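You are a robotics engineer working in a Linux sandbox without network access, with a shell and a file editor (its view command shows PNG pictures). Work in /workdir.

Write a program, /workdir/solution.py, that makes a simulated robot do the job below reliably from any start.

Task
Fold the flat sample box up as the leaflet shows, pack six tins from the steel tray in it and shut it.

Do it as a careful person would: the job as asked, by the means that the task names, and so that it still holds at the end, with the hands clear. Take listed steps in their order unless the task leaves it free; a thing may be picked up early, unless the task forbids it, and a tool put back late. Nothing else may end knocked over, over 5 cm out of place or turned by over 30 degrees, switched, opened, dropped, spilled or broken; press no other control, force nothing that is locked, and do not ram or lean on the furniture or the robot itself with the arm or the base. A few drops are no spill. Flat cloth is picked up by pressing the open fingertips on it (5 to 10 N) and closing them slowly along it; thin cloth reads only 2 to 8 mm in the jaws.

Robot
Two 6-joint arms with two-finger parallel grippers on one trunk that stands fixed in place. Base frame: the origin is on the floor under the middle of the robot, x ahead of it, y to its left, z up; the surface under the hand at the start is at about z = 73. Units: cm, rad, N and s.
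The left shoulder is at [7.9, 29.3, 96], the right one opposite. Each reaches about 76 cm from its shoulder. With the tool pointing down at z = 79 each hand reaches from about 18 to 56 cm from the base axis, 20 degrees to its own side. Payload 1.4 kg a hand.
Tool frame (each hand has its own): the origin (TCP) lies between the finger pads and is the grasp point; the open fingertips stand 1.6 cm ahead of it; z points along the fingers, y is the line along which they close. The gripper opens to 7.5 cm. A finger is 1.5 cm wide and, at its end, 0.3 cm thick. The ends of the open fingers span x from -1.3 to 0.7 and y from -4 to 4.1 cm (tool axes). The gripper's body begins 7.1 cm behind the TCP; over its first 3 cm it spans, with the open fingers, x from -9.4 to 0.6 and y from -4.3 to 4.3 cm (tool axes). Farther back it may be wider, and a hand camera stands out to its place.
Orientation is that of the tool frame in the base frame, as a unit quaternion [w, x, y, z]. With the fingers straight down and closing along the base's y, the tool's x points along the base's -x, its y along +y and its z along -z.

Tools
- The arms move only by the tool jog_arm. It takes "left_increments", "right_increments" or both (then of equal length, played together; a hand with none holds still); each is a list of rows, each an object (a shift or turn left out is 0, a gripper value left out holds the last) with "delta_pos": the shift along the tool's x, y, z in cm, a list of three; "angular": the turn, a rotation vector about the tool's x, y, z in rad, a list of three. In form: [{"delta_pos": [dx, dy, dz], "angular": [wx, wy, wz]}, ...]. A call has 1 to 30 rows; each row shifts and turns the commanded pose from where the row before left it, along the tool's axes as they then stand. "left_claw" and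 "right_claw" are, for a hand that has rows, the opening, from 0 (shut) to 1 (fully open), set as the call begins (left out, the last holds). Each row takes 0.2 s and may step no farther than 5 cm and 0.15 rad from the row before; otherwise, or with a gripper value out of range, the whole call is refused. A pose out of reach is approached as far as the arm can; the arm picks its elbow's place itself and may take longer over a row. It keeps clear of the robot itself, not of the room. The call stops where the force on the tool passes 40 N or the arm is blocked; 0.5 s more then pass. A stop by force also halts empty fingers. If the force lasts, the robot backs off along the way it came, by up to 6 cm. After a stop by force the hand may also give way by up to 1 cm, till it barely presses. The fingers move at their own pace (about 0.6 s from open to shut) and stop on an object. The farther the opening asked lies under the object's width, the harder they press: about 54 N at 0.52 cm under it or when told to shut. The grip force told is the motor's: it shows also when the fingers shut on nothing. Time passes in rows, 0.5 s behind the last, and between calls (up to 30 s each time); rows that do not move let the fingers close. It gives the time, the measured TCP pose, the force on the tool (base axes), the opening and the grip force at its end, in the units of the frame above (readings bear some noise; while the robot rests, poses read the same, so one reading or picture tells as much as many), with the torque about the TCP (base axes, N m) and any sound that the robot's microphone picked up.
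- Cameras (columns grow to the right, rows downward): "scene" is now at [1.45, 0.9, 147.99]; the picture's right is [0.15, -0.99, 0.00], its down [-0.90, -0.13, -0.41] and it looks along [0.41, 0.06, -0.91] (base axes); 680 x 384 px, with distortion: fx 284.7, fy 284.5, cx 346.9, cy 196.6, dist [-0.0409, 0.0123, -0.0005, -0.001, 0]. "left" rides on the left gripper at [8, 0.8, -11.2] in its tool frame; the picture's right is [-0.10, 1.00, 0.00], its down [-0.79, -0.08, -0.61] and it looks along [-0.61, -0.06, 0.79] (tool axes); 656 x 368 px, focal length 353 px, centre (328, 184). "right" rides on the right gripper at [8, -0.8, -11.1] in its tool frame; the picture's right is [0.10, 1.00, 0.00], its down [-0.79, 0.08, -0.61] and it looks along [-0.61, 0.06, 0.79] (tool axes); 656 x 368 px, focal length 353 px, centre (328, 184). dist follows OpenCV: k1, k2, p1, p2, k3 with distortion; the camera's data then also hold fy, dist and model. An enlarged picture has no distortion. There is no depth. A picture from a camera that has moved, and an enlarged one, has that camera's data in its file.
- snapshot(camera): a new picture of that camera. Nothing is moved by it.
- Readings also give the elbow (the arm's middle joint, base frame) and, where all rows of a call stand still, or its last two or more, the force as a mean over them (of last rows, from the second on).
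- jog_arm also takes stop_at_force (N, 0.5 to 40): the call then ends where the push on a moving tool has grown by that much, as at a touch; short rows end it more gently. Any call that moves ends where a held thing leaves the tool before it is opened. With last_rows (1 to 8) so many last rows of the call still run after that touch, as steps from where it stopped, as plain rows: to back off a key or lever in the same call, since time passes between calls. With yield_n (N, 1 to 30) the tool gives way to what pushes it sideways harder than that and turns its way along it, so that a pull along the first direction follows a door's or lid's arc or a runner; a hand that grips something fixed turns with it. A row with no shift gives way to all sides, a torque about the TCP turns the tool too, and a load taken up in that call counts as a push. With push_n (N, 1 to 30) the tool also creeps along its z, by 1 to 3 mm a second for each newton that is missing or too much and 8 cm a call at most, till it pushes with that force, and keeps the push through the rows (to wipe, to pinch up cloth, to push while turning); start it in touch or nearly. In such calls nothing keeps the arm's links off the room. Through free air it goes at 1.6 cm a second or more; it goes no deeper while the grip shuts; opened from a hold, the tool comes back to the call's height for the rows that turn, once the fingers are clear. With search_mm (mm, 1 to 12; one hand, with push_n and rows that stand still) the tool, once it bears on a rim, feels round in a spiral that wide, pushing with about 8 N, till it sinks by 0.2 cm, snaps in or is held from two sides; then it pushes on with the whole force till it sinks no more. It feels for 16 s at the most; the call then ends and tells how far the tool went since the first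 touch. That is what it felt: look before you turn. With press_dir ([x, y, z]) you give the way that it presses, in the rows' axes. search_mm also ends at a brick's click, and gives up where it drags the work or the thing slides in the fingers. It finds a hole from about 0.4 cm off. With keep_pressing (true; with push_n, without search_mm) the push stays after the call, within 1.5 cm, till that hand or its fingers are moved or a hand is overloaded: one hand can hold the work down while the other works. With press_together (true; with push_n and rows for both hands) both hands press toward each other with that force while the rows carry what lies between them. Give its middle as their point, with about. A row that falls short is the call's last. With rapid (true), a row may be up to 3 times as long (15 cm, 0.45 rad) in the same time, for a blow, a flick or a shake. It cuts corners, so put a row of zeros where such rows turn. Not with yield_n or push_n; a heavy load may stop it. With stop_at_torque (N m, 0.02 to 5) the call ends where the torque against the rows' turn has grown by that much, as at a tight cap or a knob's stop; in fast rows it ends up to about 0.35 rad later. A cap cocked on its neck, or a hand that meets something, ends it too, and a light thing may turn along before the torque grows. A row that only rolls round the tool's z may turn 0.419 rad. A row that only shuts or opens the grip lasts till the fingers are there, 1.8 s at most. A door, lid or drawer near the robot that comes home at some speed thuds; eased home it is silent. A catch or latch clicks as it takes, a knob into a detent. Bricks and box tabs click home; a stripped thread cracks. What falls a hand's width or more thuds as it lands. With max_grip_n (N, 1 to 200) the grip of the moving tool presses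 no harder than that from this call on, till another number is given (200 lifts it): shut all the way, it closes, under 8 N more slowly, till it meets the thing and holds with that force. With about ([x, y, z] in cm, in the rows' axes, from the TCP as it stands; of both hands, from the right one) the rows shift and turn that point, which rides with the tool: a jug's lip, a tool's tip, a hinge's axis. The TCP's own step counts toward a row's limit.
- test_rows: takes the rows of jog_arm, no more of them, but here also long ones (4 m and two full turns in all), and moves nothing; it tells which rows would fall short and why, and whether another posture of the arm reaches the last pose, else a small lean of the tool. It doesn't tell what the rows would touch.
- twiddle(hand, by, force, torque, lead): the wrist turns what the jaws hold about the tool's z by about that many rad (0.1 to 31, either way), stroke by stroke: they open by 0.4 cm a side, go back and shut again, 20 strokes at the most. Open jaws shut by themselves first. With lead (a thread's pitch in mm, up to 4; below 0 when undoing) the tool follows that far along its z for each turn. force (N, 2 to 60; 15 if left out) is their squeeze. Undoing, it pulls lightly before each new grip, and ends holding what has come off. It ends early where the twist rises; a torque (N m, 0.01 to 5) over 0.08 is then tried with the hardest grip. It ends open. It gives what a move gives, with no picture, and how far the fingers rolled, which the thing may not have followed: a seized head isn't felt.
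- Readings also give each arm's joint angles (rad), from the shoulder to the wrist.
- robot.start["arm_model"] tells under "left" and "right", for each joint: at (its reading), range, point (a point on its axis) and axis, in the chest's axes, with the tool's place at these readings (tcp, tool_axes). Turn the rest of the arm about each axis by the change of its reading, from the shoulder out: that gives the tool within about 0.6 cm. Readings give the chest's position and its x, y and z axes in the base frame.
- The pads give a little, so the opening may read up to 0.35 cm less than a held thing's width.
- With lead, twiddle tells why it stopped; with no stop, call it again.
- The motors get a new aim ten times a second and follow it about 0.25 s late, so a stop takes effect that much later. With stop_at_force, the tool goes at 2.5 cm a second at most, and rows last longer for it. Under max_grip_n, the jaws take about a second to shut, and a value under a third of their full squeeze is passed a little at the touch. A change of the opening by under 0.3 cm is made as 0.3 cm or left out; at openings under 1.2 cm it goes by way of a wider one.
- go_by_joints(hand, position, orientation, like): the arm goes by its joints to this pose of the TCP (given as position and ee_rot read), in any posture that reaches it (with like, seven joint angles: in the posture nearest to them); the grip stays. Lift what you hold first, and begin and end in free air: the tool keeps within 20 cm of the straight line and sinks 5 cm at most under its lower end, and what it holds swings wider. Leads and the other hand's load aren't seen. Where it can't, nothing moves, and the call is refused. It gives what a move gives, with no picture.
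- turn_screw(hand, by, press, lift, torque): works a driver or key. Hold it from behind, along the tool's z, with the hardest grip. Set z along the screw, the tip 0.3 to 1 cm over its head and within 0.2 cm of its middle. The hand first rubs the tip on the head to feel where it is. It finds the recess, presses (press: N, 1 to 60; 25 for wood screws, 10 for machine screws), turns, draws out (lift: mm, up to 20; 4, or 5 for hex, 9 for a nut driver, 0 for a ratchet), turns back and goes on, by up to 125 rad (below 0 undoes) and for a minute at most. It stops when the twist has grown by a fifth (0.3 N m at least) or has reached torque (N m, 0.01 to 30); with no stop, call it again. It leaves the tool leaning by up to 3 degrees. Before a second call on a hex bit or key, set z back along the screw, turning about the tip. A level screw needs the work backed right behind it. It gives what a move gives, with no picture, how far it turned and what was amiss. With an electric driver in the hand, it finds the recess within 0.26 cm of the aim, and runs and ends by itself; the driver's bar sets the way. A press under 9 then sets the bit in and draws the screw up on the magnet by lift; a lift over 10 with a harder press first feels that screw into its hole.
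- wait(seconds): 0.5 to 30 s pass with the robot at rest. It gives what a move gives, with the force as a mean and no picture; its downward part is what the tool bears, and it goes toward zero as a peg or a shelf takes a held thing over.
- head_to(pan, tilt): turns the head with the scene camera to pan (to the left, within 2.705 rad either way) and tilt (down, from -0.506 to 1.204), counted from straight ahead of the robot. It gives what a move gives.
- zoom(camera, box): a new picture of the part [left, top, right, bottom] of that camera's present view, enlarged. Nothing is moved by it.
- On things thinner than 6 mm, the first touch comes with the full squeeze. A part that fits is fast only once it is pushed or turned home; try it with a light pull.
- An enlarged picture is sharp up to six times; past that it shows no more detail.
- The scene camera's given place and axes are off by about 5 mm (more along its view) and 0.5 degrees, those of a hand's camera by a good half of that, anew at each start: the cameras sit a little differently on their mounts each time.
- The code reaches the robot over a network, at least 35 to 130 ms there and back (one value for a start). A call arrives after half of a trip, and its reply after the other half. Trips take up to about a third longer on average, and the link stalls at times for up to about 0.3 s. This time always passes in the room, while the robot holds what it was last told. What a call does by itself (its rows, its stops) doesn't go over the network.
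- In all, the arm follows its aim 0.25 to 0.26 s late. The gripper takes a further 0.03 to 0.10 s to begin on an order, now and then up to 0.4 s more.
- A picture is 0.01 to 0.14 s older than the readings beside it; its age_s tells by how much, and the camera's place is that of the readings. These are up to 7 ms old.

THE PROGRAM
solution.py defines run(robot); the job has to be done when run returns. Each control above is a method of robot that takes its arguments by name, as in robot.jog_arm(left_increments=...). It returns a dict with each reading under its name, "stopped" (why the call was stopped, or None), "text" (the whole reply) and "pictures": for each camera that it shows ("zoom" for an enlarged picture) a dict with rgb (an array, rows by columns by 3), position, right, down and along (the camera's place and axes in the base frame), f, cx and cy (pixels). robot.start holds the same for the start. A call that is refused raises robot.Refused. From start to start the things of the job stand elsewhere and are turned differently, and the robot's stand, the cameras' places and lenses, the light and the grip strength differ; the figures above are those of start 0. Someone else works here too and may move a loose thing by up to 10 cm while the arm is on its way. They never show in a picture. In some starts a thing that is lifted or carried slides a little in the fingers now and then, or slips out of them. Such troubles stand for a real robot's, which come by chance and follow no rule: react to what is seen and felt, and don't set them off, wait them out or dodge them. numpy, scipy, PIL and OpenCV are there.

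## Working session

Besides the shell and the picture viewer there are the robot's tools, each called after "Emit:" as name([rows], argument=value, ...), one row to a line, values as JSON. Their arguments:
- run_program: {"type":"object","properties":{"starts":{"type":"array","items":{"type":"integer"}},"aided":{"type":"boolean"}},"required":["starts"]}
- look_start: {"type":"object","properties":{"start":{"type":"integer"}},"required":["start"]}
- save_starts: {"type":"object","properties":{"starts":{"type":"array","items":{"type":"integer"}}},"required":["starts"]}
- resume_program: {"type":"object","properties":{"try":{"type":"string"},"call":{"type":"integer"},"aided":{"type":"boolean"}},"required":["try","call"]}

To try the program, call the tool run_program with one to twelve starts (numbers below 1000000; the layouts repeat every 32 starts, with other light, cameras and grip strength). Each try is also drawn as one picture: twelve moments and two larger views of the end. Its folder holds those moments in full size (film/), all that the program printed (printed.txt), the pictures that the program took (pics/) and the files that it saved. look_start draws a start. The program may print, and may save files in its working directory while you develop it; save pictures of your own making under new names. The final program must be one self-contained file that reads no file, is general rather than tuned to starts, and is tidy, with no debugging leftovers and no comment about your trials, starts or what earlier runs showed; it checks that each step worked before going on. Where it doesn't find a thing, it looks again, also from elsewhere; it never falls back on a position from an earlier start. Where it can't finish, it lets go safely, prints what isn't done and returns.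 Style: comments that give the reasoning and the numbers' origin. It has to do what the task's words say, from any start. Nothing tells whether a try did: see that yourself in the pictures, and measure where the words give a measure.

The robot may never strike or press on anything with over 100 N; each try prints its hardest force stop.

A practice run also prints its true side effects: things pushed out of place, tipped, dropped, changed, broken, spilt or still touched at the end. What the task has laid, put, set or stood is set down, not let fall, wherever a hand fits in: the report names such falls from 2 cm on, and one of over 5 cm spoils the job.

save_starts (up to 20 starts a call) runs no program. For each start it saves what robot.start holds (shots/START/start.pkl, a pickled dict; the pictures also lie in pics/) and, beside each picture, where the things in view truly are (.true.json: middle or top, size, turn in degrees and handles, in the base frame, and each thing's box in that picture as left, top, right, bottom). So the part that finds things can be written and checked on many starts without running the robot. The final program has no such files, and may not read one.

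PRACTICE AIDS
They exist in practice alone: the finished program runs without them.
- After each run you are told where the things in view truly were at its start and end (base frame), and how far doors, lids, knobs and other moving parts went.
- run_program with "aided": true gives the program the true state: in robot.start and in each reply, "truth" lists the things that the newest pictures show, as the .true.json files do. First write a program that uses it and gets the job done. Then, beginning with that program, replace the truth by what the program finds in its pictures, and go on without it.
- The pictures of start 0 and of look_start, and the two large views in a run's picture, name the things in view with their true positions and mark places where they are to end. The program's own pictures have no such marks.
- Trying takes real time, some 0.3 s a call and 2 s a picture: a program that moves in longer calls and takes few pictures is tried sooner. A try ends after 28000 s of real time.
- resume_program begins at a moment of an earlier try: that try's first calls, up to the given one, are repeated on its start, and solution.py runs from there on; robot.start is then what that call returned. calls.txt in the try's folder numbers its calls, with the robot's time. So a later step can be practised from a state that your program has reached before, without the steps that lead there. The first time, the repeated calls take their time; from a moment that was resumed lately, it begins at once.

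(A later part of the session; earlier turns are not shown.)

```bash
cd /workdir && cat dev/src/a_geom.py dev/src/b_card.py dev/src/f_rig.py
```

```text
import re
from contextlib import suppress
from copy import copy
from itertools import islice, permutations, product

import cv2
import numpy as np
from scipy.optimize import linear_sum_assignment
from scipy.spatial.distance import cdist
from scipy.spatial.transform import Rotation

X, Y, Z = np.eye(3)
rad, deg = np.radians, np.degrees


def unit(v):
    v = np.asarray(v, float)
    return v / np.linalg.norm(v, axis=-1, keepdims=True)


def rot(v):
    """Rotation matrix of a rotation vector."""
    angle = float(np.linalg.norm(v))
    if angle < 1e-12:
        return np.eye(3)
    x, y, z = np.asarray(v) / angle
    k = np.array([[0, -z, y], [z, 0, -x], [-y, x, 0]])
    return np.eye(3) + np.sin(angle) * k + (1 - np.cos(angle)) * k @ k


def rotvec(m):
    return Rotation.from_matrix(m).as_rotvec()


def frame(r=np.eye(3), p=(0, 0, 0)):
    t = np.eye(4)
    t[:3, :3], t[:3, 3] = r, p
    return t


def inverse(t):
    return frame(t[:3, :3].T, -t[:3, :3].T @ t[:3, 3])


def yaw_of(t):
    return np.arctan2(t[1, 0], t[0, 0])


def apply(t, points):
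    return np.asarray(points, float) @ t[:3, :3].T + t[:3, 3]


def turn_about(point, v):
    """The rigid motion that turns by the rotation vector v about a point."""
    r = rot(v)
    return frame(r, point - r @ point)


def axes(z, x_hint):
    """Tool axes with the fingers along z and x as near to x_hint as can be."""
    z = unit(z)
    x = unit(x_hint - z * (z @ np.asarray(x_hint, float)))
    return np.column_stack([x, np.cross(z, x), z])


# ---------------------------------------------------------------- the card
# Box frame: the origin is under the middle of the floor panel, v (its y) runs
# toward the front wall, u (its x) toward the "far" side, z up. The net was
# measured in rectified, enlarged pictures of the flat box (cm).
CARD = 0.3
SIDE_U, SIDE_TOP = 9.65, 14.62
EAR_V, WALL_V = 7.33, 7.66
RIM_V, INNER_V, INNER_END = 12.56, 13.24, 17.9
WING_U, FLAP_V, FLAP_END = 9.21, -26.9, -31.1
TIN_RADIUS, TIN_HEIGHT = 2.3, 2.2


class Slab:
    """A convex outline between two heights."""

    def __init__(self, outline, low, high):
        self.outline, self.low, self.high = np.array(outline, float), low, high
        self.ends = np.roll(self.outline, -1, axis=0)
        along = unit(self.ends - self.outline)
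        area = np.sum(self.outline[:, 0] * self.ends[:, 1] - self.outline[:, 1] * self.ends[:, 0])
        self.normals = np.sign(area) * np.column_stack([along[:, 1], -along[:, 0]])
        self.offsets = np.sum(self.outline * self.normals, 1)

    def outside(self, points):
        """How far points lie outside the outline."""
        return (points[..., :2] @ self.normals.T - self.offsets).max(-1)

    def distance(self, points):
        side, over = self.outside(points), np.maximum(self.low - points[..., 2], points[..., 2] - self.high)
        return np.where((side > 0) & (over > 0), np.hypot(side, over), np.maximum(side, over))


class Drum(Slab):
    """The body of a tin that stands upright."""

    def __init__(self, middle):
        self.middle, self.low, self.high = middle, middle[2] - TIN_HEIGHT / 2, middle[2] + TIN_HEIGHT / 2

    def outside(self, points):
        return np.linalg.norm(points[..., :2] - self.middle[:2], axis=-1) - TIN_RADIUS

    def corners(self):
        return np.array([self.middle + rot(Z * angle) @ [TIN_RADIUS + 0.2, 0, z * TIN_HEIGHT / 2]
                         for angle in rad(np.arange(0, 360, 30)) for z in (1, -1)])


class Panel(Slab):
    """A rigid piece of the net, hinged to its parent along a crease."""

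    def __init__(self, parent, pivot, outward, outline, creases):
        super().__init__(outline, 0, CARD)
        self.parent = parent
        self.pivot = np.array([*pivot, CARD / 2])
        self.outward = np.array([*outward, 0.0])
        self.axis = np.cross(self.outward, Z)  # a positive turn lifts the panel
        self.cuts = [cut for i, cut in enumerate(zip(self.outline, self.ends, self.normals)) if i not in creases]


def build_net():
    def band(w0, v0, w1, v1):
        return [(w0, v0), (w1, v1), (-w1, v1), (-w0, v0)]

    net = {"floor": Panel(None, (0, 0), (1, 0), band(SIDE_U, -WALL_V, SIDE_U, WALL_V), (0, 1, 2, 3))}
    net["front"] = Panel("floor", (0, WALL_V), (0, 1), band(9.87, WALL_V, 9.87, RIM_V), (1, 3))
    net["rim"] = Panel("front", (0, RIM_V), (0, 1), band(9.45, RIM_V, 9.4, INNER_V), (1, 3))
    net["inner"] = Panel("rim", (0, INNER_V), (0, 1), band(9.4, INNER_V, 9.08, INNER_END), (1, 3))
    net["back"] = Panel("floor", (0, -WALL_V), (0, -1), band(9.72, -WALL_V, 9.72, -RIM_V), (1, 3))
    net["lid"] = Panel("back", (0, -RIM_V), (0, -1), band(9.3, -RIM_V, 9.3, FLAP_V), (0, 1, 2, 3))
    net["flap"] = Panel("lid", (0, FLAP_V), (0, -1), band(8.7, FLAP_V, 7.72, FLAP_END), (3,))
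    wing = [(WING_U, -13.35), (10.1, -13.55), (10.7, -13.95), (11.8, -15.05), (12.6, -16.3),
            (13.35, -17.8), (13.35, -24.75), (WING_U, -26.45)]
    for name, s in (("far", 1), ("near", -1)):
        side = [(SIDE_U, -EAR_V), (SIDE_TOP, -EAR_V), (SIDE_TOP, EAR_V), (SIDE_U, EAR_V)]
        net[name] = Panel("floor", (s * SIDE_U, 0), (s, 0), np.multiply(side, (s, 1)), (0, 2, 3))
        ear = [(10.05, EAR_V), (14.43, EAR_V), (14.43, 11.15), (13.4, 13.15), (10.05, 13.15)]
        for end, e in (("front", 1), ("back", -1)):
            net[f"{name} {end} ear"] = Panel(name, (0, e * EAR_V), (0, e), np.multiply(ear, (s, e)), (0,))
        net[f"{name} wing"] = Panel("lid", (s * WING_U, 0), (s, 0), np.multiply(wing, (s, 1)), (7,))
    # The inner wall's free edge carries two tabs, and the floor two slots for them.
    for a, b, v in ((-9.08, -7.3, INNER_END), (-6.9, -3.8, 18.2), (-3.4, 3.4, INNER_END),
                    (3.8, 6.9, 18.2), (7.3, 9.08, INNER_END)):
        net["inner"].cuts.append((np.array([a, v]), np.array([b, v]), np.array([0.0, 1.0])))
    for s in (1, -1):
        for v, n in ((6.7, 1.0), (7.2, -1.0)):
            net["floor"].cuts.append((np.array([s * 3.7, v]), np.array([s * 7.0, v]), np.array([0.0, n])))
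    return net


NET = build_net()
CREASES = [name for name in NET if name != "floor"]


def panel_frames(angles, base=np.eye(4)):
    """For each panel, the motion that takes it from the flat net to its place."""
    frames = {"floor": base}
    for name in CREASES:
        panel = NET[name]
        frames[name] = frames[panel.parent] @ turn_about(panel.pivot, rad(angles.get(name, 0.0)) * panel.axis)
    return frames


def cut_samples(pitch=0.5):
    """Points on the cut edges, on both faces: panel, place, outward direction, face's normal."""
    rows = []
    for k, panel in enumerate(NET.values()):
        for a, b, n in panel.cuts:
            count = max(1, int(np.linalg.norm(b - a) / pitch))
            for t in (np.arange(count) + 0.5) / count:
                for z, face in ((CARD, 1), (0, -1)):
                    rows.append([k, *(a + t * (b - a)), z, *n, 0, 0, 0, face])
    rows = np.array(rows)
    return rows[:, 0].astype(int), rows[:, 1:4], rows[:, 4:7], rows[:, 7:10]


CUT_PANEL, CUT_POINT, CUT_OUT, CUT_FACE = cut_samples()


# ---------------------------------------------------------------- moving and looking
class Trouble(Exception):
    """A step did not go as it should."""


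class Jam(Trouble):
    """The card resists more than a crease does."""


class Overload(Trouble):
    """The robot has stopped because the force on a tool read over 40 N."""


def shifted(pose, by):
    return frame(pose[:3, :3], pose[:3, 3] + by)


def between(a, b, share):
    turn = rot(share * rotvec(a[:3, :3].T @ b[:3, :3]))
    return frame(a[:3, :3] @ turn, a[:3, 3] + share * (b[:3, 3] - a[:3, 3]))


def gap_between(a, b):
    """Distance and angle between two poses."""
    return np.linalg.norm(b[:3, 3] - a[:3, 3]), np.linalg.norm(rotvec(a[:3, :3].T @ b[:3, :3]))


def read_pose(reply, hand):
    return frame(Rotation.from_quat(np.roll(reply[hand + "_ee_rot"], -1)).as_matrix(), reply[hand + "_position"])


STIFFNESS = np.array([300.0, 380.0, 290.0, 13.0, 11.0, 12.0])  # N m per rad
GIVE = 0.01  # cm per N that pads and gears give, unseen by the readings
TIN_GRIP = np.array([-0.25, 0, 0.9])  # where a tin's axis crosses the pads
OTHER = {"left": "right", "right": "left"}
# Where the hands wait: high, and out of the head camera's way.
PARKED = {"left": frame(axes(-Z, [-1, -0.3, 0]), [30, 38, 99]), "right": frame(axes(-Z, -X), [32, -46, 99])}


class Rig:
    """The robot's calls in terms of true poses, and the world model kept up with them."""

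    def __init__(self, robot):
        self.robot, self.world = robot, World()
        self.last = robot.start
        self.world.note_readings(self.last)
        self.aim = {hand: read_pose(self.last, hand) for hand in HANDS}  # as commanded
        self.room = Room()
        self.held = {}  # the true poses of hands that hold the box
        self.carrying = {}  # for a hand that has a tin: where it took it
        self.claw = dict.fromkeys(HANDS, 1.0)  # as commanded
        self.clicks = 0

    def call(self, name, **arguments):
        try:
            reply = getattr(self.robot, name)(**arguments)
        except self.robot.Refused as refusal:
            raise Trouble(f"{name} was refused: {refusal}") from refusal
        self.clicks += sum(line.count("click") for line in reply["text"].split("heard:")[1:])
        if "left_position" in reply:
            self.last = reply
            self.world.note_readings(reply)
        return reply

    def command(self, hand, pose, push=None, at=None):
        """What to command for the tool to be at this pose while it pushes with a force at a point."""
        if push is None:
            return self.world.reading_for(hand, pose)
        reading = self.world.reading_for(hand, shifted(pose, GIVE * push))
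        q = arm_angles(hand, reading)[0]
        unloaded, points, joint_axes = arm_chain(hand, q)
        at = apply(pose, TIP * Z) if at is None else at
        torque = np.sum(joint_axes * np.cross(at - points, push), 1) / 100
        return arm_chain(hand, q + torque / STIFFNESS)[0] @ inverse(unloaded) @ reading

    def play(self, paths, speed, resumes=3, **options):
        """Run through commanded poses, both hands in step, at about speed cm/s."""
        paths = {hand: [self.aim[hand], *path] for hand, path in paths.items()}
        legs = max(map(len, paths.values())) - 1
        rows = {hand: [path[0]] for hand, path in paths.items()}
        for leg in range(legs):
            ends = {hand: (path[min(leg, len(path) - 1)], path[min(leg + 1, len(path) - 1)]) for hand, path in paths.items()}
            shift, turn = np.max([gap_between(*pair) for pair in ends.values()], 0)
            count = int(max(1, np.ceil(max(shift, 8 * turn) / (0.2 * speed)), np.ceil(max(shift / 4.5, turn / 0.14))))
            for hand, pair in ends.items():
                rows[hand] += [between(*pair, (k + 1) / count) for k in range(count)]
        total = max(map(len, rows.values())) - 1
        self.claw = {hand: options.get(hand + "_claw", claw) for hand, claw in self.claw.items()}
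        for first in range(0, total, 30):
            steps = {hand + "_increments": [{"delta_pos": d[:3, 3].tolist(), "angular": rotvec(d[:3, :3]).tolist()}
                                            for d in (inverse(a) @ b for a, b in zip(poses[first:first + 30], poses[first + 1:]))]
                     for hand, poses in rows.items()}
            reply = self.call("jog_arm", **steps, **options)
            cut_short = reply["stopped"] or "out of reach" in reply["text"]
            for hand in rows:
                self.aim[hand] = read_pose(reply, hand) if cut_short else rows[hand][min(first + 30, total)]
            # The robot takes card that touches both open jaws for a held thing, and stops where it comes free.
            freed = re.search(r"row (\d+) \((\w+) hand\): the held thing left", reply["text"])
            if freed and self.claw[freed[2]] > 0 and resumes:
                return self.play({hand: poses[first + int(freed[1]):] for hand, poses in rows.items()}, 1.05 * speed, resumes - 1, **options)
            if cut_short:
                reason = reply["stopped"] or "a pose was out of reach"
                raise (Overload if "force on the tool" in reason else Trouble)(reason)
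        return reply

    def move(self, hand, poses, speed=10, opening=None, grip=None, push=None):
        options = {} if opening is None else {hand + "_claw": float(np.clip(opening / OPEN, 0, 1))}
        if grip is not None:
            options["max_grip_n"] = grip
        return self.play({hand: [self.command(hand, pose, push) for pose in np.reshape(poses, (-1, 4, 4))]}, speed, **options)

    def set_jaws(self, hand, opening, grip=None, rows=3):
        options = {hand + "_claw": float(np.clip(opening / OPEN, 0, 1)), **({} if grip is None else {"max_grip_n": grip})}
        return self.play({hand: [self.aim[hand]] * rows}, 10, **options)

    def force(self, hand):
        return np.array(self.last[hand + "_wrist_force"])

    def bear_down(self, hand, pose, at, force, split=None):
        """Press on something level, by feel. Gives the pose at which the tool just bears.

        With split (a level direction and a distance), both open fingertips are
        to bear: the hand is rocked till the load lies that far from between them.
        """
        _, points, joint_axes = arm_chain(hand, arm_angles(hand, pose)[0])
        levers = np.cross(joint_axes, at - points)
        stiffness = np.linalg.inv(levers.T @ (levers / STIFFNESS[:, None]) / 100 + GIVE * np.eye(3))[2, 2]
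        # The tips must stick before the joints are commanded to take a load, or they would stray.
        for sink in 3 / stiffness + np.arange(8) * max(0.2, 5 / stiffness):
            self.move(hand, shifted(pose, -sink * Z), speed=3)
            if self.force(hand)[2] > 6:
                break
        else:
            raise Trouble("nothing to press on")
        sink, rock, step = sink - (self.force(hand)[2] - 1) / stiffness, 0.0, 0.0
        axis, most = np.cross(split[0], Z) if split else X, 1.0
        for _ in range(6):
            seated = shifted(turn_about(at, rock * axis) @ pose, -sink * Z)
            self.play({hand: [self.command(hand, seated, -force * Z, at)]}, 4)
            felt = self.force(hand)[2] - 1
            off = 100 * (self.last[hand + "_moment"] @ axis) / max(felt, 8) - split[1] if split else 0.0
            # Once both tips bear, a degree moves the load from one to the other, so the steps halve.
            most /= 2 if off * step < 0 else 1
            # Beyond the table's edge the second tip never bears; 2.4 degrees put it well below the card.
            step = 0.0 if -2 < off < 0.8 else np.clip(rock + rad(most) * np.sign(off), -0.07, 0.042) - rock
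            if abs(felt - force) < 4 and abs(step) < 0.003:
                break
            sink += np.clip((force - felt) / stiffness, -0.4, 0.4) - 0.25 * OPEN * min(step, 0)
            rock += step
        return seated

    def steer(self, targets, speed=7, push=None, **options):
        """A step to true poses under a load that changes slowly, as that of a yielding crease does.

        Each joint is commanded as far beyond its goal as it last trailed its command.
        """
        paths = {}
        for hand, pose in targets.items():
            trail = arm_angles(hand, self.aim[hand])[0] - arm_angles(hand, read_pose(self.last, hand))[0]
            reading = self.command(hand, pose, (push or {}).get(hand))
            q = arm_angles(hand, reading)[0]
            paths[hand] = [arm_chain(hand, q + trail)[0] @ inverse(arm_chain(hand, q)[0]) @ reading]
        return self.play(paths, speed, **options)

    def here(self, hand):
        """The true pose at which the tool is meant to rest."""
        return self.world.pose_for(hand, self.aim[hand])

    def balls(self, hand):
        return arm_balls(hand, self.world.tool(hand), self.world.true_joints(hand), self.world.opening[hand])

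    def route(self, hand, goal, opening):
        """The shortest clear way, as poses with the room round each: straight in the joints, by way of a place near each end."""
        ends = np.array([self.here(hand), goal])
        stage = Stage(opening, self.world.frames(), other=self.balls(OTHER[hand]))
        tight = self.room.clearance(hand, ends, arm_angles(hand, ends)[0], stage)

        def line(a, b, pitch):
            """Poses so many radians apart, and the room round each."""
            q = np.linspace(a, b, 2 + int(np.abs(b - a).max() / pitch))[1:]
            poses = np.array([arm_chain(hand, angles)[0] for angles in q])
            return poses, self.room.clearance(hand, poses, q, stage)

        def clear(a, b):
            # A quick test, then one so fine that no fingertip slips through a panel. Close to a tight end the way may be tight too.
            return all(np.all(room >= (tight - 0.15 + 0.12 * cdist(poses[:, :3, 3], ends[:, :3, 3])).min(1).clip(None, 0.3))
                       for poses, room in (line(a, b, pitch) for pitch in (0.1, 0.025)))

        def around(pose):
            """Joint angles for the pose, and for places higher up, drawn back and aside that can be reached from it."""
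            inward = unit((arm_base(hand) - pose[:3, 3]) * [1, 1, 0])
            shifts = [height * (Z + share * inward) for height in (0, 6, 12, 20) for share in (0, 0.6)]
            shifts += [height * Z + way for height in (0, 5) for way in (-5 * pose[:3, 2], -10 * pose[:3, 2], 7 * X, -7 * X, 7 * Y, -7 * Y)]
            q, room = self.room.reach(hand, frames_of(pose[:3, :3], pose[:3, 3] + np.array(shifts[1:])))
            return [q[0]] + [via for via in q[1:][room[1:] > 0.06] if clear(q[0], via)]

        def ways():
            yield arm_angles(hand, ends)[0]
            firsts, lasts = map(around, ends)
            for middle in ([], [arm_angles(hand, PARKED[hand])[0]]):
                found = [np.array([firsts[0], a, *middle, b, lasts[0]]) for a in firsts for b in lasts]
                yield from sorted(found, key=lambda q: np.linalg.norm(np.diff(q, axis=0), axis=1).sum())[::1 + len(found) // 150]

        for q in ways():
            legs = [(a, b) for a, b in zip(q, q[1:]) if np.any(a != b)]
            if all(clear(a, b) for a, b in sorted(legs, key=lambda leg: -np.abs(leg[0] - leg[1]).max())):
                return [step for a, b in legs for step in zip(*line(a, b, 0.025))]
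        return None

    def travel(self, hand, goal, opening=None):
        present = self.world.opening[hand]
        way = self.route(hand, goal, present if opening is None else opening)
        if way is None:
            raise Trouble(f"no clear way for the {hand} hand")
        rows = [self.here(hand)] * (3 if opening is not None and opening < present - 1 else 1)  # the jaws narrow first
        # The arm cuts corners by up to half a row, so the rows are short where there is little room.
        for pose, room in way[:-1]:
            shift, turn = gap_between(rows[-1], pose)
            if max(shift, 30 * turn) > np.clip(1 + room, 1.5, 3.2):
                rows.append(pose)
        self.move(hand, [*rows[1:], goal], speed=22, opening=opening, grip=None if opening is None else 200)
        # In free air the tool follows within 0.5 cm; more means that a stop has changed the robot's command.
        shift, turn = gap_between(self.aim[hand], read_pose(self.last, hand))
        if shift > 0.7 or turn > 0.03:
            self.aim[hand] = read_pose(self.last, hand)
            self.move(hand, goal)

    def unhold(self, hand):
        if hand in self.held:
            pose = self.held.pop(hand)
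            self.move(hand, [pose, shifted(pose, 3 * Z)], speed=8)

    def draw_back(self, hand, pose):
        """Withdraw by 5 cm: along the fingers and up, or as nearly so as the arm can."""
        inward = unit((arm_base(hand) - pose[:3, 3]) * [1, 1, 0])
        ends = [shifted(pose, 5 * unit(way)) for way in (0.4 * Z - pose[:3, 2], -pose[:3, 2], Z, Z + 0.6 * inward, Z - 0.6 * inward, Z + 1.5 * inward)]
        self.move(hand, max(ends, key=lambda end: min(self.room.reach(hand, end)[1], 0.05)), speed=7)

    def park(self, hand):
        """Take a hand out of the way. Where the model knows no clear way from it, it first draws back."""
        self.unhold(hand)
        for _ in range(4):
            here = self.here(hand)
            if gap_between(here, PARKED[hand])[0] < 3:
                return
            with suppress(Trouble):
                if self.route(hand, PARKED[hand], self.world.opening[hand]) is not None:
                    return self.travel(hand, PARKED[hand])
                self.draw_back(hand, here)
        raise Trouble(f"no clear way to park the {hand} hand")
```

```bash
cd /workdir && cat dev/src/g_eyes.py dev/src/e_zroom.py
```

```text
HEAD_POSES = [(-0.2, 1.1), (0.25, 1.0), (-0.55, 0.95)]  # pan and tilt; the first shows box and tray alike
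TIN_COUNT = 6
# The lid's wings come down to 8.7 cm from the middle and its flap to v = 5.9. These spots
# keep about a centimetre from them and between the tins, and more between the rows for a finger.
SPOTS = np.array([[u, v, CARD + TIN_HEIGHT / 2] for v in (-3.3, 2.6) for u in (5.55, 0, -5.55)])
CLEARLY = 6  # the lead in score by which one reading of a picture must beat another


class Eyes(Rig):
    """Looks that tell where things are and what a step has done to the card."""

    def __init__(self, robot):
        super().__init__(robot)
        self.shapes = [{}]  # what the creases may have become since the last look, the likeliest first
        self.calibrated, self.worked = set(), set()  # hands and creases
        self.random = np.random.default_rng(0)
        self.head = None
        self.first_sight = None  # the head's first view, and the box's pose in it
        self.world.put_box(frame(rot(Z * rad(BEST_PLACE[2])), [*BEST_PLACE[:2], TABLE_Z]), 20)  # that is: anywhere

    def snap(self, camera):
        return self.masked(camera, self.call("snapshot", camera=camera)["pictures"][camera])

    def zoom(self, wide, points):
        """An enlarged part of the head's view that shows these points."""
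        pixels = wide.project(points, self.world.camera(wide))
        low, high = np.clip([pixels.min(0) - 12, pixels.max(0) + 12], 0, wide.size)
        return self.masked("scene", self.call("zoom", camera="scene", box=[*map(int, low), *map(int, high)])["pictures"]["zoom"])

    def masked(self, camera, picture):
        """A view in which the robot's plate and the tins in the box and in the hand hide the card."""
        view = self.world.view(camera, picture)
        view.bare = view.hidden.copy()
        if camera == "scene":
            view.hide(box_corners((5, PLATE_FRONT), (-45, 45), (PLATE_TOP,)), self.world.camera(view), grow=2)
        tins = [apply(self.world.box(), middle) for middle in self.room.packed]
        for middle in tins + [apply(self.world.tool(hand), TIN_GRIP) for hand in self.carrying]:
            view.hide(Drum(middle).corners(), self.world.camera(view), grow=4)
        return view

    def expect(self, shape, *others):
        """The creases are about to be bent. They may end in this shape, short of it, beyond it or in one of the others."""
        now = self.world.angles()
        self.worked.update(shape)
        count = 1 + int(max(abs(angle - now[name]) for name, angle in shape.items()) / 15)
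        self.shapes = [{name: now[name] + share * (angle - now[name]) for name, angle in shape.items()}
                       for share in (*np.linspace(1, 0, count + 1), 1 + 1 / count)] + list(others)

    def weigh(self, view, worlds):
        """The world that explains a view best, and whether it does so clearly. In a tie the first wins."""
        fits = [world.fit(view) for world in worlds]
        fits[0].score += CLEARLY / 2
        best = max(fits, key=lambda fit: fit.score)
        return best, not any(fit.differs(best) and fit.score > best.score - CLEARLY for fit in fits)

    def check(self, hand):
        """Just before a touch: place the box anew by this hand's camera, so that the arm's errors cancel."""
        view, box = self.snap(hand), self.world.box()
        for shift in (0.6, 2.0):
            fit = self.world.supposing({}, box, shift, wander=1.5).fit(view)
            if fit.good:
                self.world = fit.world
                moved, turned = gap_between(box, self.world.box())
                if moved > 2.5 or turned > rad(7):
                    raise Trouble("the box has moved")
                return view
        # Some views show few edges; then it must do that the green is where it should be.
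        card, wrong = self.world.silhouette(view)
        if wrong > 0.15 * card + 5:
            raise Trouble("the box is not as it was")
        return view

    def look(self, hand):
        """See what a step has done: by this hand's camera if that leaves no doubt, else by the head's."""
        fit, clear = self.weigh(self.snap(hand), [self.world.supposing(shape, self.world.box(), 1.0) for shape in self.shapes])
        if fit.good and clear:
            self.world, self.shapes = fit.world, [{}]
        else:
            self.survey()

    def survey(self):
        """With both hands out of the way, find the box and all else anew by the head's camera."""
        for hand in HANDS:
            self.park(hand)
        found = False
        for pan, tilt in HEAD_POSES:
            if self.head != (pan, tilt):
                self.call("head_to", pan=pan, tilt=tilt)
                self.head = pan, tilt
                self.world.doubt("scene_mount", [0.1] * 6)
            wide = self.snap("scene")
            close = self.place_box(wide)
            if close:
                found = True
                self.room.standing = find_standing(wide, self.world.camera(wide), self.world.frames()) or self.room.standing
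                # The edge is sought before the box comes near it, but with all that is known of the camera by now.
                first, box = self.first_sight = self.first_sight or (wide, self.world.box())
                self.room.put_edge(find_table_edge(first, self.world.camera(first), box))
                if self.count_tins(wide, close) >= TIN_COUNT:
                    return
        if not found:
            raise Trouble("the box is not to be seen")

    def place_box(self, wide):
        """Find the box by its outline, then its pose and shape by its edges in an enlarged view. Gives that view, or None."""
        before = self.world
        placed = [find_box(wide, before.camera(wide), {**before.angles(), **shape}, before.box(), np.arange(-64, 65, 4))
                  for shape in self.shapes]
        worlds = [before.supposing(shape, pose, 0.8) for shape, (pose, _) in zip(self.shapes, placed)]
        self.world = worlds[int(np.argmax([score for _, score in placed]))]
        close = self.zoom(wide, np.vstack([place_cuts(world.frames(), slice(None))[0] for world in worlds[:1] + [self.world]]))
        fit = self.weigh(close, worlds)[0]
        for name in sorted(self.worked):  # a crease whose panels aren't where they should be may stand at any angle
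            if fit.doubts(name):
                others = [fit.world.supposing({name: angle}, fit.world.box()).fit(close) for angle in range(-10, 141, 15)]
                best = max(others, key=lambda other: other.score)
                fit = best if best.score > fit.score + CLEARLY else fit
        self.world = fit.world if fit.good else before
        if not fit.good:
            return None
        self.shapes = [{}]
        return close

    def count_tins(self, wide, close):
        """Note which tins are packed, which are loose, and where the tray stands. Gives their number."""
        box, room, tins = self.world.box(), self.room, []
        if self.world.angles()["back"] > 20:  # the raised lid hides them, and they are all in by then
            return TIN_COUNT

        def outside(at):
            return NET["floor"].outside(apply(inverse(box), at))

        def search(view, height, points, margin, pitch, least):
            corner = np.min(points, 0)[:2] - margin
            found = find_tins(view, self.world.camera(view), TABLE_Z + height + TIN_HEIGHT, corner, np.max(points, 0)[:2] + margin - corner, pitch)
            return [at for at, score in found if score > least]

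        rough = search(wide, TRAY_FLOOR, [[room.edge, -60], [75, 50]], 0, 0.2, 0.5)
        rough = [at for at in rough if outside(at) > 0 and all(slab.outside(at) > 0 for slab in room.standing)]
        while rough:
            near = np.linalg.norm(np.subtract(rough, rough[0]), axis=1) < 20
            group, rough = np.array(rough)[near], list(np.array(rough)[~near])
            # The wide view may miss some; the tins on the tray stand up to 15 cm apart.
            margin = 8 if len(group) + len(room.packed) >= TIN_COUNT else 16
            view = self.zoom(wide, np.vstack([group + margin * way for way in (X, -X, Y, -Y)]))
            tins += [at for at in search(view, TRAY_FLOOR, group, margin + 3, 0.12, 0.55)
                     if outside(at) > 0 and all(np.linalg.norm(at - other) > 3 for other in tins)]
        tray, count = find_tray(tins, room.tray)
        if count > max(1, len(tins) - 2):
            room.put_tray(tray)
        on_tray = [bool(room.tray_parts) and room.tray_parts[0].outside(at) < 0 for at in tins]
        tins = [at if on else at - TRAY_FLOOR * Z for at, on in zip(tins, on_tray)]
        inside = [apply(inverse(box), at) for at in search(close, CARD, apply(box, SPOTS), 6, 0.12, 0.55) if outside(at) < -1.5]
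        # A tin that was felt in the jaws till it stood in the box is there, even if shadow hides it.
        unseen = [old for old in room.packed if all(np.linalg.norm(old - at) > 3 for at in inside)]
        tidy = [np.all(np.abs(SPOTS - at) < [1.15, 1.3, 1], 1).any() for at in inside]
        room.packed = [at for at, good in zip(inside, tidy) if good] + unseen[:max(TIN_COUNT - len(inside) - len(tins), 0)]
        room.loose = tins + [apply(box, at) for at, good in zip(inside, tidy) if not good]
        return len(room.packed) + len(room.loose)

    def calibrate(self, hand):
        """Learn an arm's and its camera's errors from three views of the box, as unlike as the arm allows."""
        turns, seen = leanings((0, 18, 36), 8, 12), []
        targets = apply(self.world.box(), [[0, 0, 0], [-6, 6, 0], [-6, -6, 0]])
        poses = frames_of(turns, targets[:, None] - turns @ apply(LENS[hand], 29 * Z)).reshape(-1, 4, 4)
        q, room = arm_angles(hand, poses)
        keep = (room > 0.25) & (poses[:, 2, 3] > TABLE_Z + 11)  # till then the tips may be 2.5 cm off
        poses, q = poses[keep], q[keep] * [1, 1, 1, 1, 1, 0.6]
        clear = self.room.spare(hand, poses[:, None], [Stage(OPEN, self.world.frames(), other=self.balls(OTHER[hand]))]) > 1.5
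        poses, q, before = poses[clear], q[clear], self.world
        for _ in range(min(3, len(poses))):
            merit = cdist(q, seen).min(1) if seen else -np.abs(q[:, 5]) / 2
            k = np.argmax(merit - 0.8 * slant(poses[:, :3, :3]) + self.random.uniform(0, 0.15, len(q)))
            self.travel(hand, poses[k], OPEN)
            view, world = self.snap(hand), self.world
            # The errors may be beyond one fit's reach, so it begins from several guesses.
            guesses = self.random.multivariate_normal(world.x, world.cov, 8)
            fit = max((world.fit(view, guess) for guess in (world.x, *guesses)), key=lambda fit: fit.score)
            if not fit.good or len(fit.found) < 0.75 * len(fit.expected):
                self.world = before
                raise Trouble(f"the {hand} hand's camera does not see the box as the head's did")
            self.world = fit.world
            seen.append(q[k])
        self.room.offsets[hand] = rad(self.world.x[SLOT[hand + "_offset"]])
        self.calibrated.add(hand)

    def approach(self, hand, place, opening):
        """Take a hand to a pose given in the box frame, with the other out of the way unless it holds, and look from there."""
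        if OTHER[hand] not in self.held:
            self.park(OTHER[hand])
        self.unhold(hand)
        if hand not in self.calibrated:
            self.calibrate(hand)
        self.travel(hand, self.world.box() @ place, opening)
        self.check(hand)


# ---------------------------------------------------------------- keeping clear
def finger_section(z):
    """A finger's slanted edge (x) and its thickness at this z."""
    zs, slanted, _, thick = np.array(FINGER[::-1]).T
    return np.interp(z, zs, slanted), np.interp(z, zs, thick)


def build_balls():
    """Balls that cover the hand: x, y, z, radius, room to keep, and which jaw carries them (or 0)."""
    balls = []
    for z in (1.45, 0.9, 0.3, -0.4, -1.2, -2.1, -3.1, -4.3, -5.6):
        slanted, thick = finger_section(z)
        radius = thick / 2
        for x in np.linspace(slanted + radius, 0.7 - radius, 2 + int((0.7 - slanted) / max(1.0, thick))):
            balls += [(x, side * radius, z, radius, 0.25 + 0.05 * (1.6 - z), side) for side in (1, -1)]
    balls += [(x, y, -8.3, 1.9, 0.8, 0) for x in (-7.6, -5.3, -3.1, -0.9) for y in (-3, 0, 3)]
    balls += [(-4.4, 0, -12.5, 3.4, 1.2, 0), (-4.4, 0, -16.6, 4.3, 1.5, 0), (8.1, 0, -12.4, 3.5, 1.2, 0),
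              (1, 0, -13.5, 1.7, 1.2, 0), (4, 0, -13.5, 1.7, 1.2, 0)]
    return np.array(balls)


HAND_BALLS = build_balls()
LINK_RADII = np.array([6, 6, 6, 6.5, 5.5, 5, 5, 5, 5])
RADII = np.r_[HAND_BALLS[:, 3], LINK_RADII]
KEEP = np.r_[HAND_BALLS[:, 4], np.full(len(LINK_RADII), 1.5)]
ON_FINGER = np.r_[HAND_BALLS[:, 5] != 0, np.zeros(len(LINK_RADII), bool)]
AT_TIP = np.r_[HAND_BALLS[:, 2] > 0, np.zeros(len(LINK_RADII), bool)]
ON_HAND = np.arange(len(RADII)) < len(HAND_BALLS)
# The robot stops its arms well short of each other and of its body; test_rows tells by how much.
APART = RADII + np.r_[np.where(HAND_BALLS[:-5, 5] != 0, 1.25, 1.5), 1.25, 3.5, 1, 1, 1, np.full(len(LINK_RADII), 2.1)]
BULKY = (RADII > 0.7) | (np.r_[HAND_BALLS[:, 2], LINK_RADII * 0] > 1)
PLATE_FRONT, PLATE_TOP = 16.5, 91  # of the plate that carries the arms
ROBOT_BODY = [Slab([(-20, -52), (PLATE_FRONT, -52), (PLATE_FRONT, 52), (-20, 52)], 82.5, PLATE_TOP),
              Slab([(-8, -8), (8, -8), (8, 8), (-8, 8)], 0, 160)]  # the trunk and the head's mast


def arm_balls(hand, poses, q, opening):
    """The centres of the balls that cover hand and arm, for any number of poses."""
    local = HAND_BALLS[:, :3] + np.outer(HAND_BALLS[:, 5], Y) * opening / 2
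    on_hand = np.einsum("...ij,nj->...ni", poses[..., :3, :3], local) + poses[..., None, :3, 3]
    out = np.stack([np.cos(q[..., 0]), SIGN[hand] * np.sin(q[..., 0]), 0 * q[..., 0]], -1)
    shoulder = arm_base(hand) + SHOULDER_OUT * out + SHOULDER_Z * Z
    lean, slope = q[..., 1:2], q[..., 1:2] + q[..., 2:3] - FOREARM_BEND
    elbow = shoulder + UPPER_ARM * (np.sin(lean) * out + np.cos(lean) * Z)
    wrist = elbow + FOREARM * (np.sin(slope) * out + np.cos(slope) * Z)
    links = [shoulder + t * (elbow - shoulder) for t in (0.25, 0.5, 0.75, 1)] + [elbow + t * (wrist - elbow) for t in np.linspace(0.2, 1, 5)]
    return np.concatenate([on_hand, np.stack(links, -2)], -2)


class Stage:
    """One moment of a move: the jaws' opening, the panels' places, what the fingers may touch, and the other arm's balls."""

    def __init__(self, opening, frames, touched=(), other=None):
        self.opening, self.frames, self.touched, self.other = opening, frames, touched, other


BEST_PLACE = (41, -21, 6)  # x, y and yaw at which the arms' kinematics allow every step


class Room:
    """The table's front edge and the things that stand about."""

    def __init__(self):
        self.put_edge(0)
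        self.offsets = dict.fromkeys(HANDS, 0.0)  # of the arms' joints
        self.leniency = 0.0  # how much of the room to keep from the card is waived
        self.tray, self.tray_parts, self.standing = None, [], []
        self.loose = []  # the middles of the tins that are yet to be packed
        self.packed = []  # and of those that are, in the box frame

    def put_edge(self, edge):
        self.edge, self.table = edge, Slab([(edge, -150), (200, -150), (200, 150), (edge, 150)], 0, TABLE_Z)

    def put_tray(self, pose):
        """The tray measures 24 by 16 cm, and its rim is 1.2 cm high."""
        def slab(x, y, height):
            return Slab(apply(pose, box_corners(x, y, (0,))[[0, 1, 3, 2]])[:, :2], TABLE_Z, TABLE_Z + height)

        self.tray, self.tray_parts = pose, [slab((-12, 12), (-8, 8), TRAY_FLOOR)]
        for s in (1, -1):
            self.tray_parts += [slab((11.6 * s, 12 * s), (-8, 8), 1.2), slab((-12, 12), (7.6 * s, 8 * s), 1.2)]

    def obstacles(self):
        return [*self.standing, *self.tray_parts, *map(Drum, self.loose)]

    def margin(self, frames):
        """By how much the box would lie safely on the table like this, and clear of the other things."""
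        outline = place_cuts(frames, np.arange(0, len(CUT_PANEL), 4))[0]
        floor = apply(frames["floor"], [[0, 0, 0], [0, -6, 0]])  # the lid draws the weight 6 cm back
        return min(floor[0, 0] - self.edge - 6, floor[1, 0] - self.edge - 3, *(slab.distance(outline).min() for slab in self.obstacles()))

    def places(self, yaws):
        """Poses for the box on the table, beginning with those where both hands reach it best."""
        grid = np.array(list(product(np.arange(36.5, 51, 1.5), np.arange(-31.5, 0, 1.5), yaws)))
        away = np.linalg.norm((grid - BEST_PLACE) / [2, 2.5, 9], axis=1)
        return [frame(rot(Z * rad(yaw)), [x, y, TABLE_Z]) for x, y, yaw in grid[np.argsort(away)]]

    def reach(self, hand, poses):
        return arm_angles(hand, poses, self.offsets[hand])

    def clearance(self, hand, poses, q, stage):
        """The least room to spare round the arm at each of these poses, in cm."""
        balls = arm_balls(hand, poses, q, stage.opening)
        gaps = np.where(ON_FINGER & ("table" in stage.touched), 9, self.table.distance(balls))
        for slab in self.obstacles():
            gaps = np.minimum(gaps, slab.distance(balls))
        for middle in self.packed:
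            gap = Drum(apply(stage.frames["floor"], middle)).distance(balls)
            gaps = np.minimum(gaps, np.where(AT_TIP & ("tin" in stage.touched), 9, gap))
        for slab in ROBOT_BODY:
            gaps = np.minimum(gaps, np.where(ON_HAND, slab.distance(balls), 99))
        for name, panel in NET.items():
            gap = panel.distance(apply(inverse(stage.frames[name]), balls)) + self.leniency
            gaps = np.minimum(gaps, np.where(ON_FINGER & (name in stage.touched), 9, gap))
        least = (gaps - RADII - KEEP).min(1)
        if stage.other is not None and len(poses):
            theirs = stage.other.reshape(-1, len(RADII), 3)[:, BULKY]
            apart = cdist(balls[:, BULKY].reshape(-1, 3), theirs.reshape(-1, 3)) - np.tile(APART[BULKY], len(theirs))
            least = np.minimum(least, (apart.min(1).reshape(len(poses), -1) - APART[BULKY]).min(1))
        return least

    def spare(self, hand, poses, stages):
        """For each candidate's poses (one per stage): the least room to spare, in cm.

        A twentieth of a radian to a joint's limit counts as a centimetre.
        """
        q, room = self.reach(hand, poses)
        steady = np.abs(np.diff(q, axis=1)).max((1, 2), initial=0) < 2.5
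        spare = np.where(steady, 20 * room.min(1) - 1, -9.0)
        for k, stage in enumerate(stages):
            live = np.flatnonzero(spare > 0)
            spare[live] = np.minimum(spare[live], self.clearance(hand, poses[live, k], q[live, k], stage))
        return spare


def leanings(tilts, bearings=12, rolls=12):
    """Tool orientations: each tilt from straight down, toward every bearing, at every roll."""
    down = np.diag([-1.0, 1, -1])
    return np.array([rot(rad(tilt) * np.array([np.cos(b), np.sin(b), 0])) @ rot(Z * roll) @ down
                     for tilt in tilts for b in np.linspace(0, 2 * np.pi, bearings if tilt else 1, endpoint=False)
                     for roll in np.linspace(0, 2 * np.pi, rolls, endpoint=False)])


def slant(turns):
    return np.arccos(-turns[..., 2, 2].clip(-1, 1))


def frames_of(turns, places):
    poses = np.zeros(np.broadcast_shapes(turns.shape[:-2], np.shape(places)[:-1]) + (4, 4))
    poses[..., :3, :3], poses[..., :3, 3], poses[..., 3, 3] = turns, places, 1
    return poses


def finger_edges(opening, sides=(1, -1)):
    """Points along the four long edges of the fingers, in the tool frame."""
    z = np.arange(1.6, -6.2, -0.25)
    slanted, thick = finger_section(z)
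    return np.vstack([np.column_stack([x, side * (opening / 2 + y), z])
                      for side in sides for x in (slanted, 0 * z + 0.7) for y in (0 * z, thick)])


def touching(turns, place, name, point, face, opening=0.0, sides=(1, -1)):
    """Tool poses with the fingertips at a point of a panel, drawn back till they just touch it.

    Place is the panel's frame, and face is 1 for its upper face and -1 for its underside.
    Also gives how far up the finger the touch may come, if angles are off by 5 degrees.
    """
    tip = np.array([0, np.mean(sides) * (opening / 2 + 0.14), TIP])
    local = finger_edges(opening, sides) - tip
    edges = local @ np.swapaxes(place[:3, :3].T @ turns, 1, 2) + [*point, 0]
    depths = np.where(NET[name].outside(edges) < 0, -face * edges[..., 2], -9)
    up = -local[(depths - 0.09 * local[:, 2]).argmax(1), 2]
    seat = np.array([*point, CARD * (face > 0)]) + np.outer(face * np.maximum(depths.max(1), 0), Z)
    return frames_of(turns, apply(place, seat) - turns @ tip), up
```

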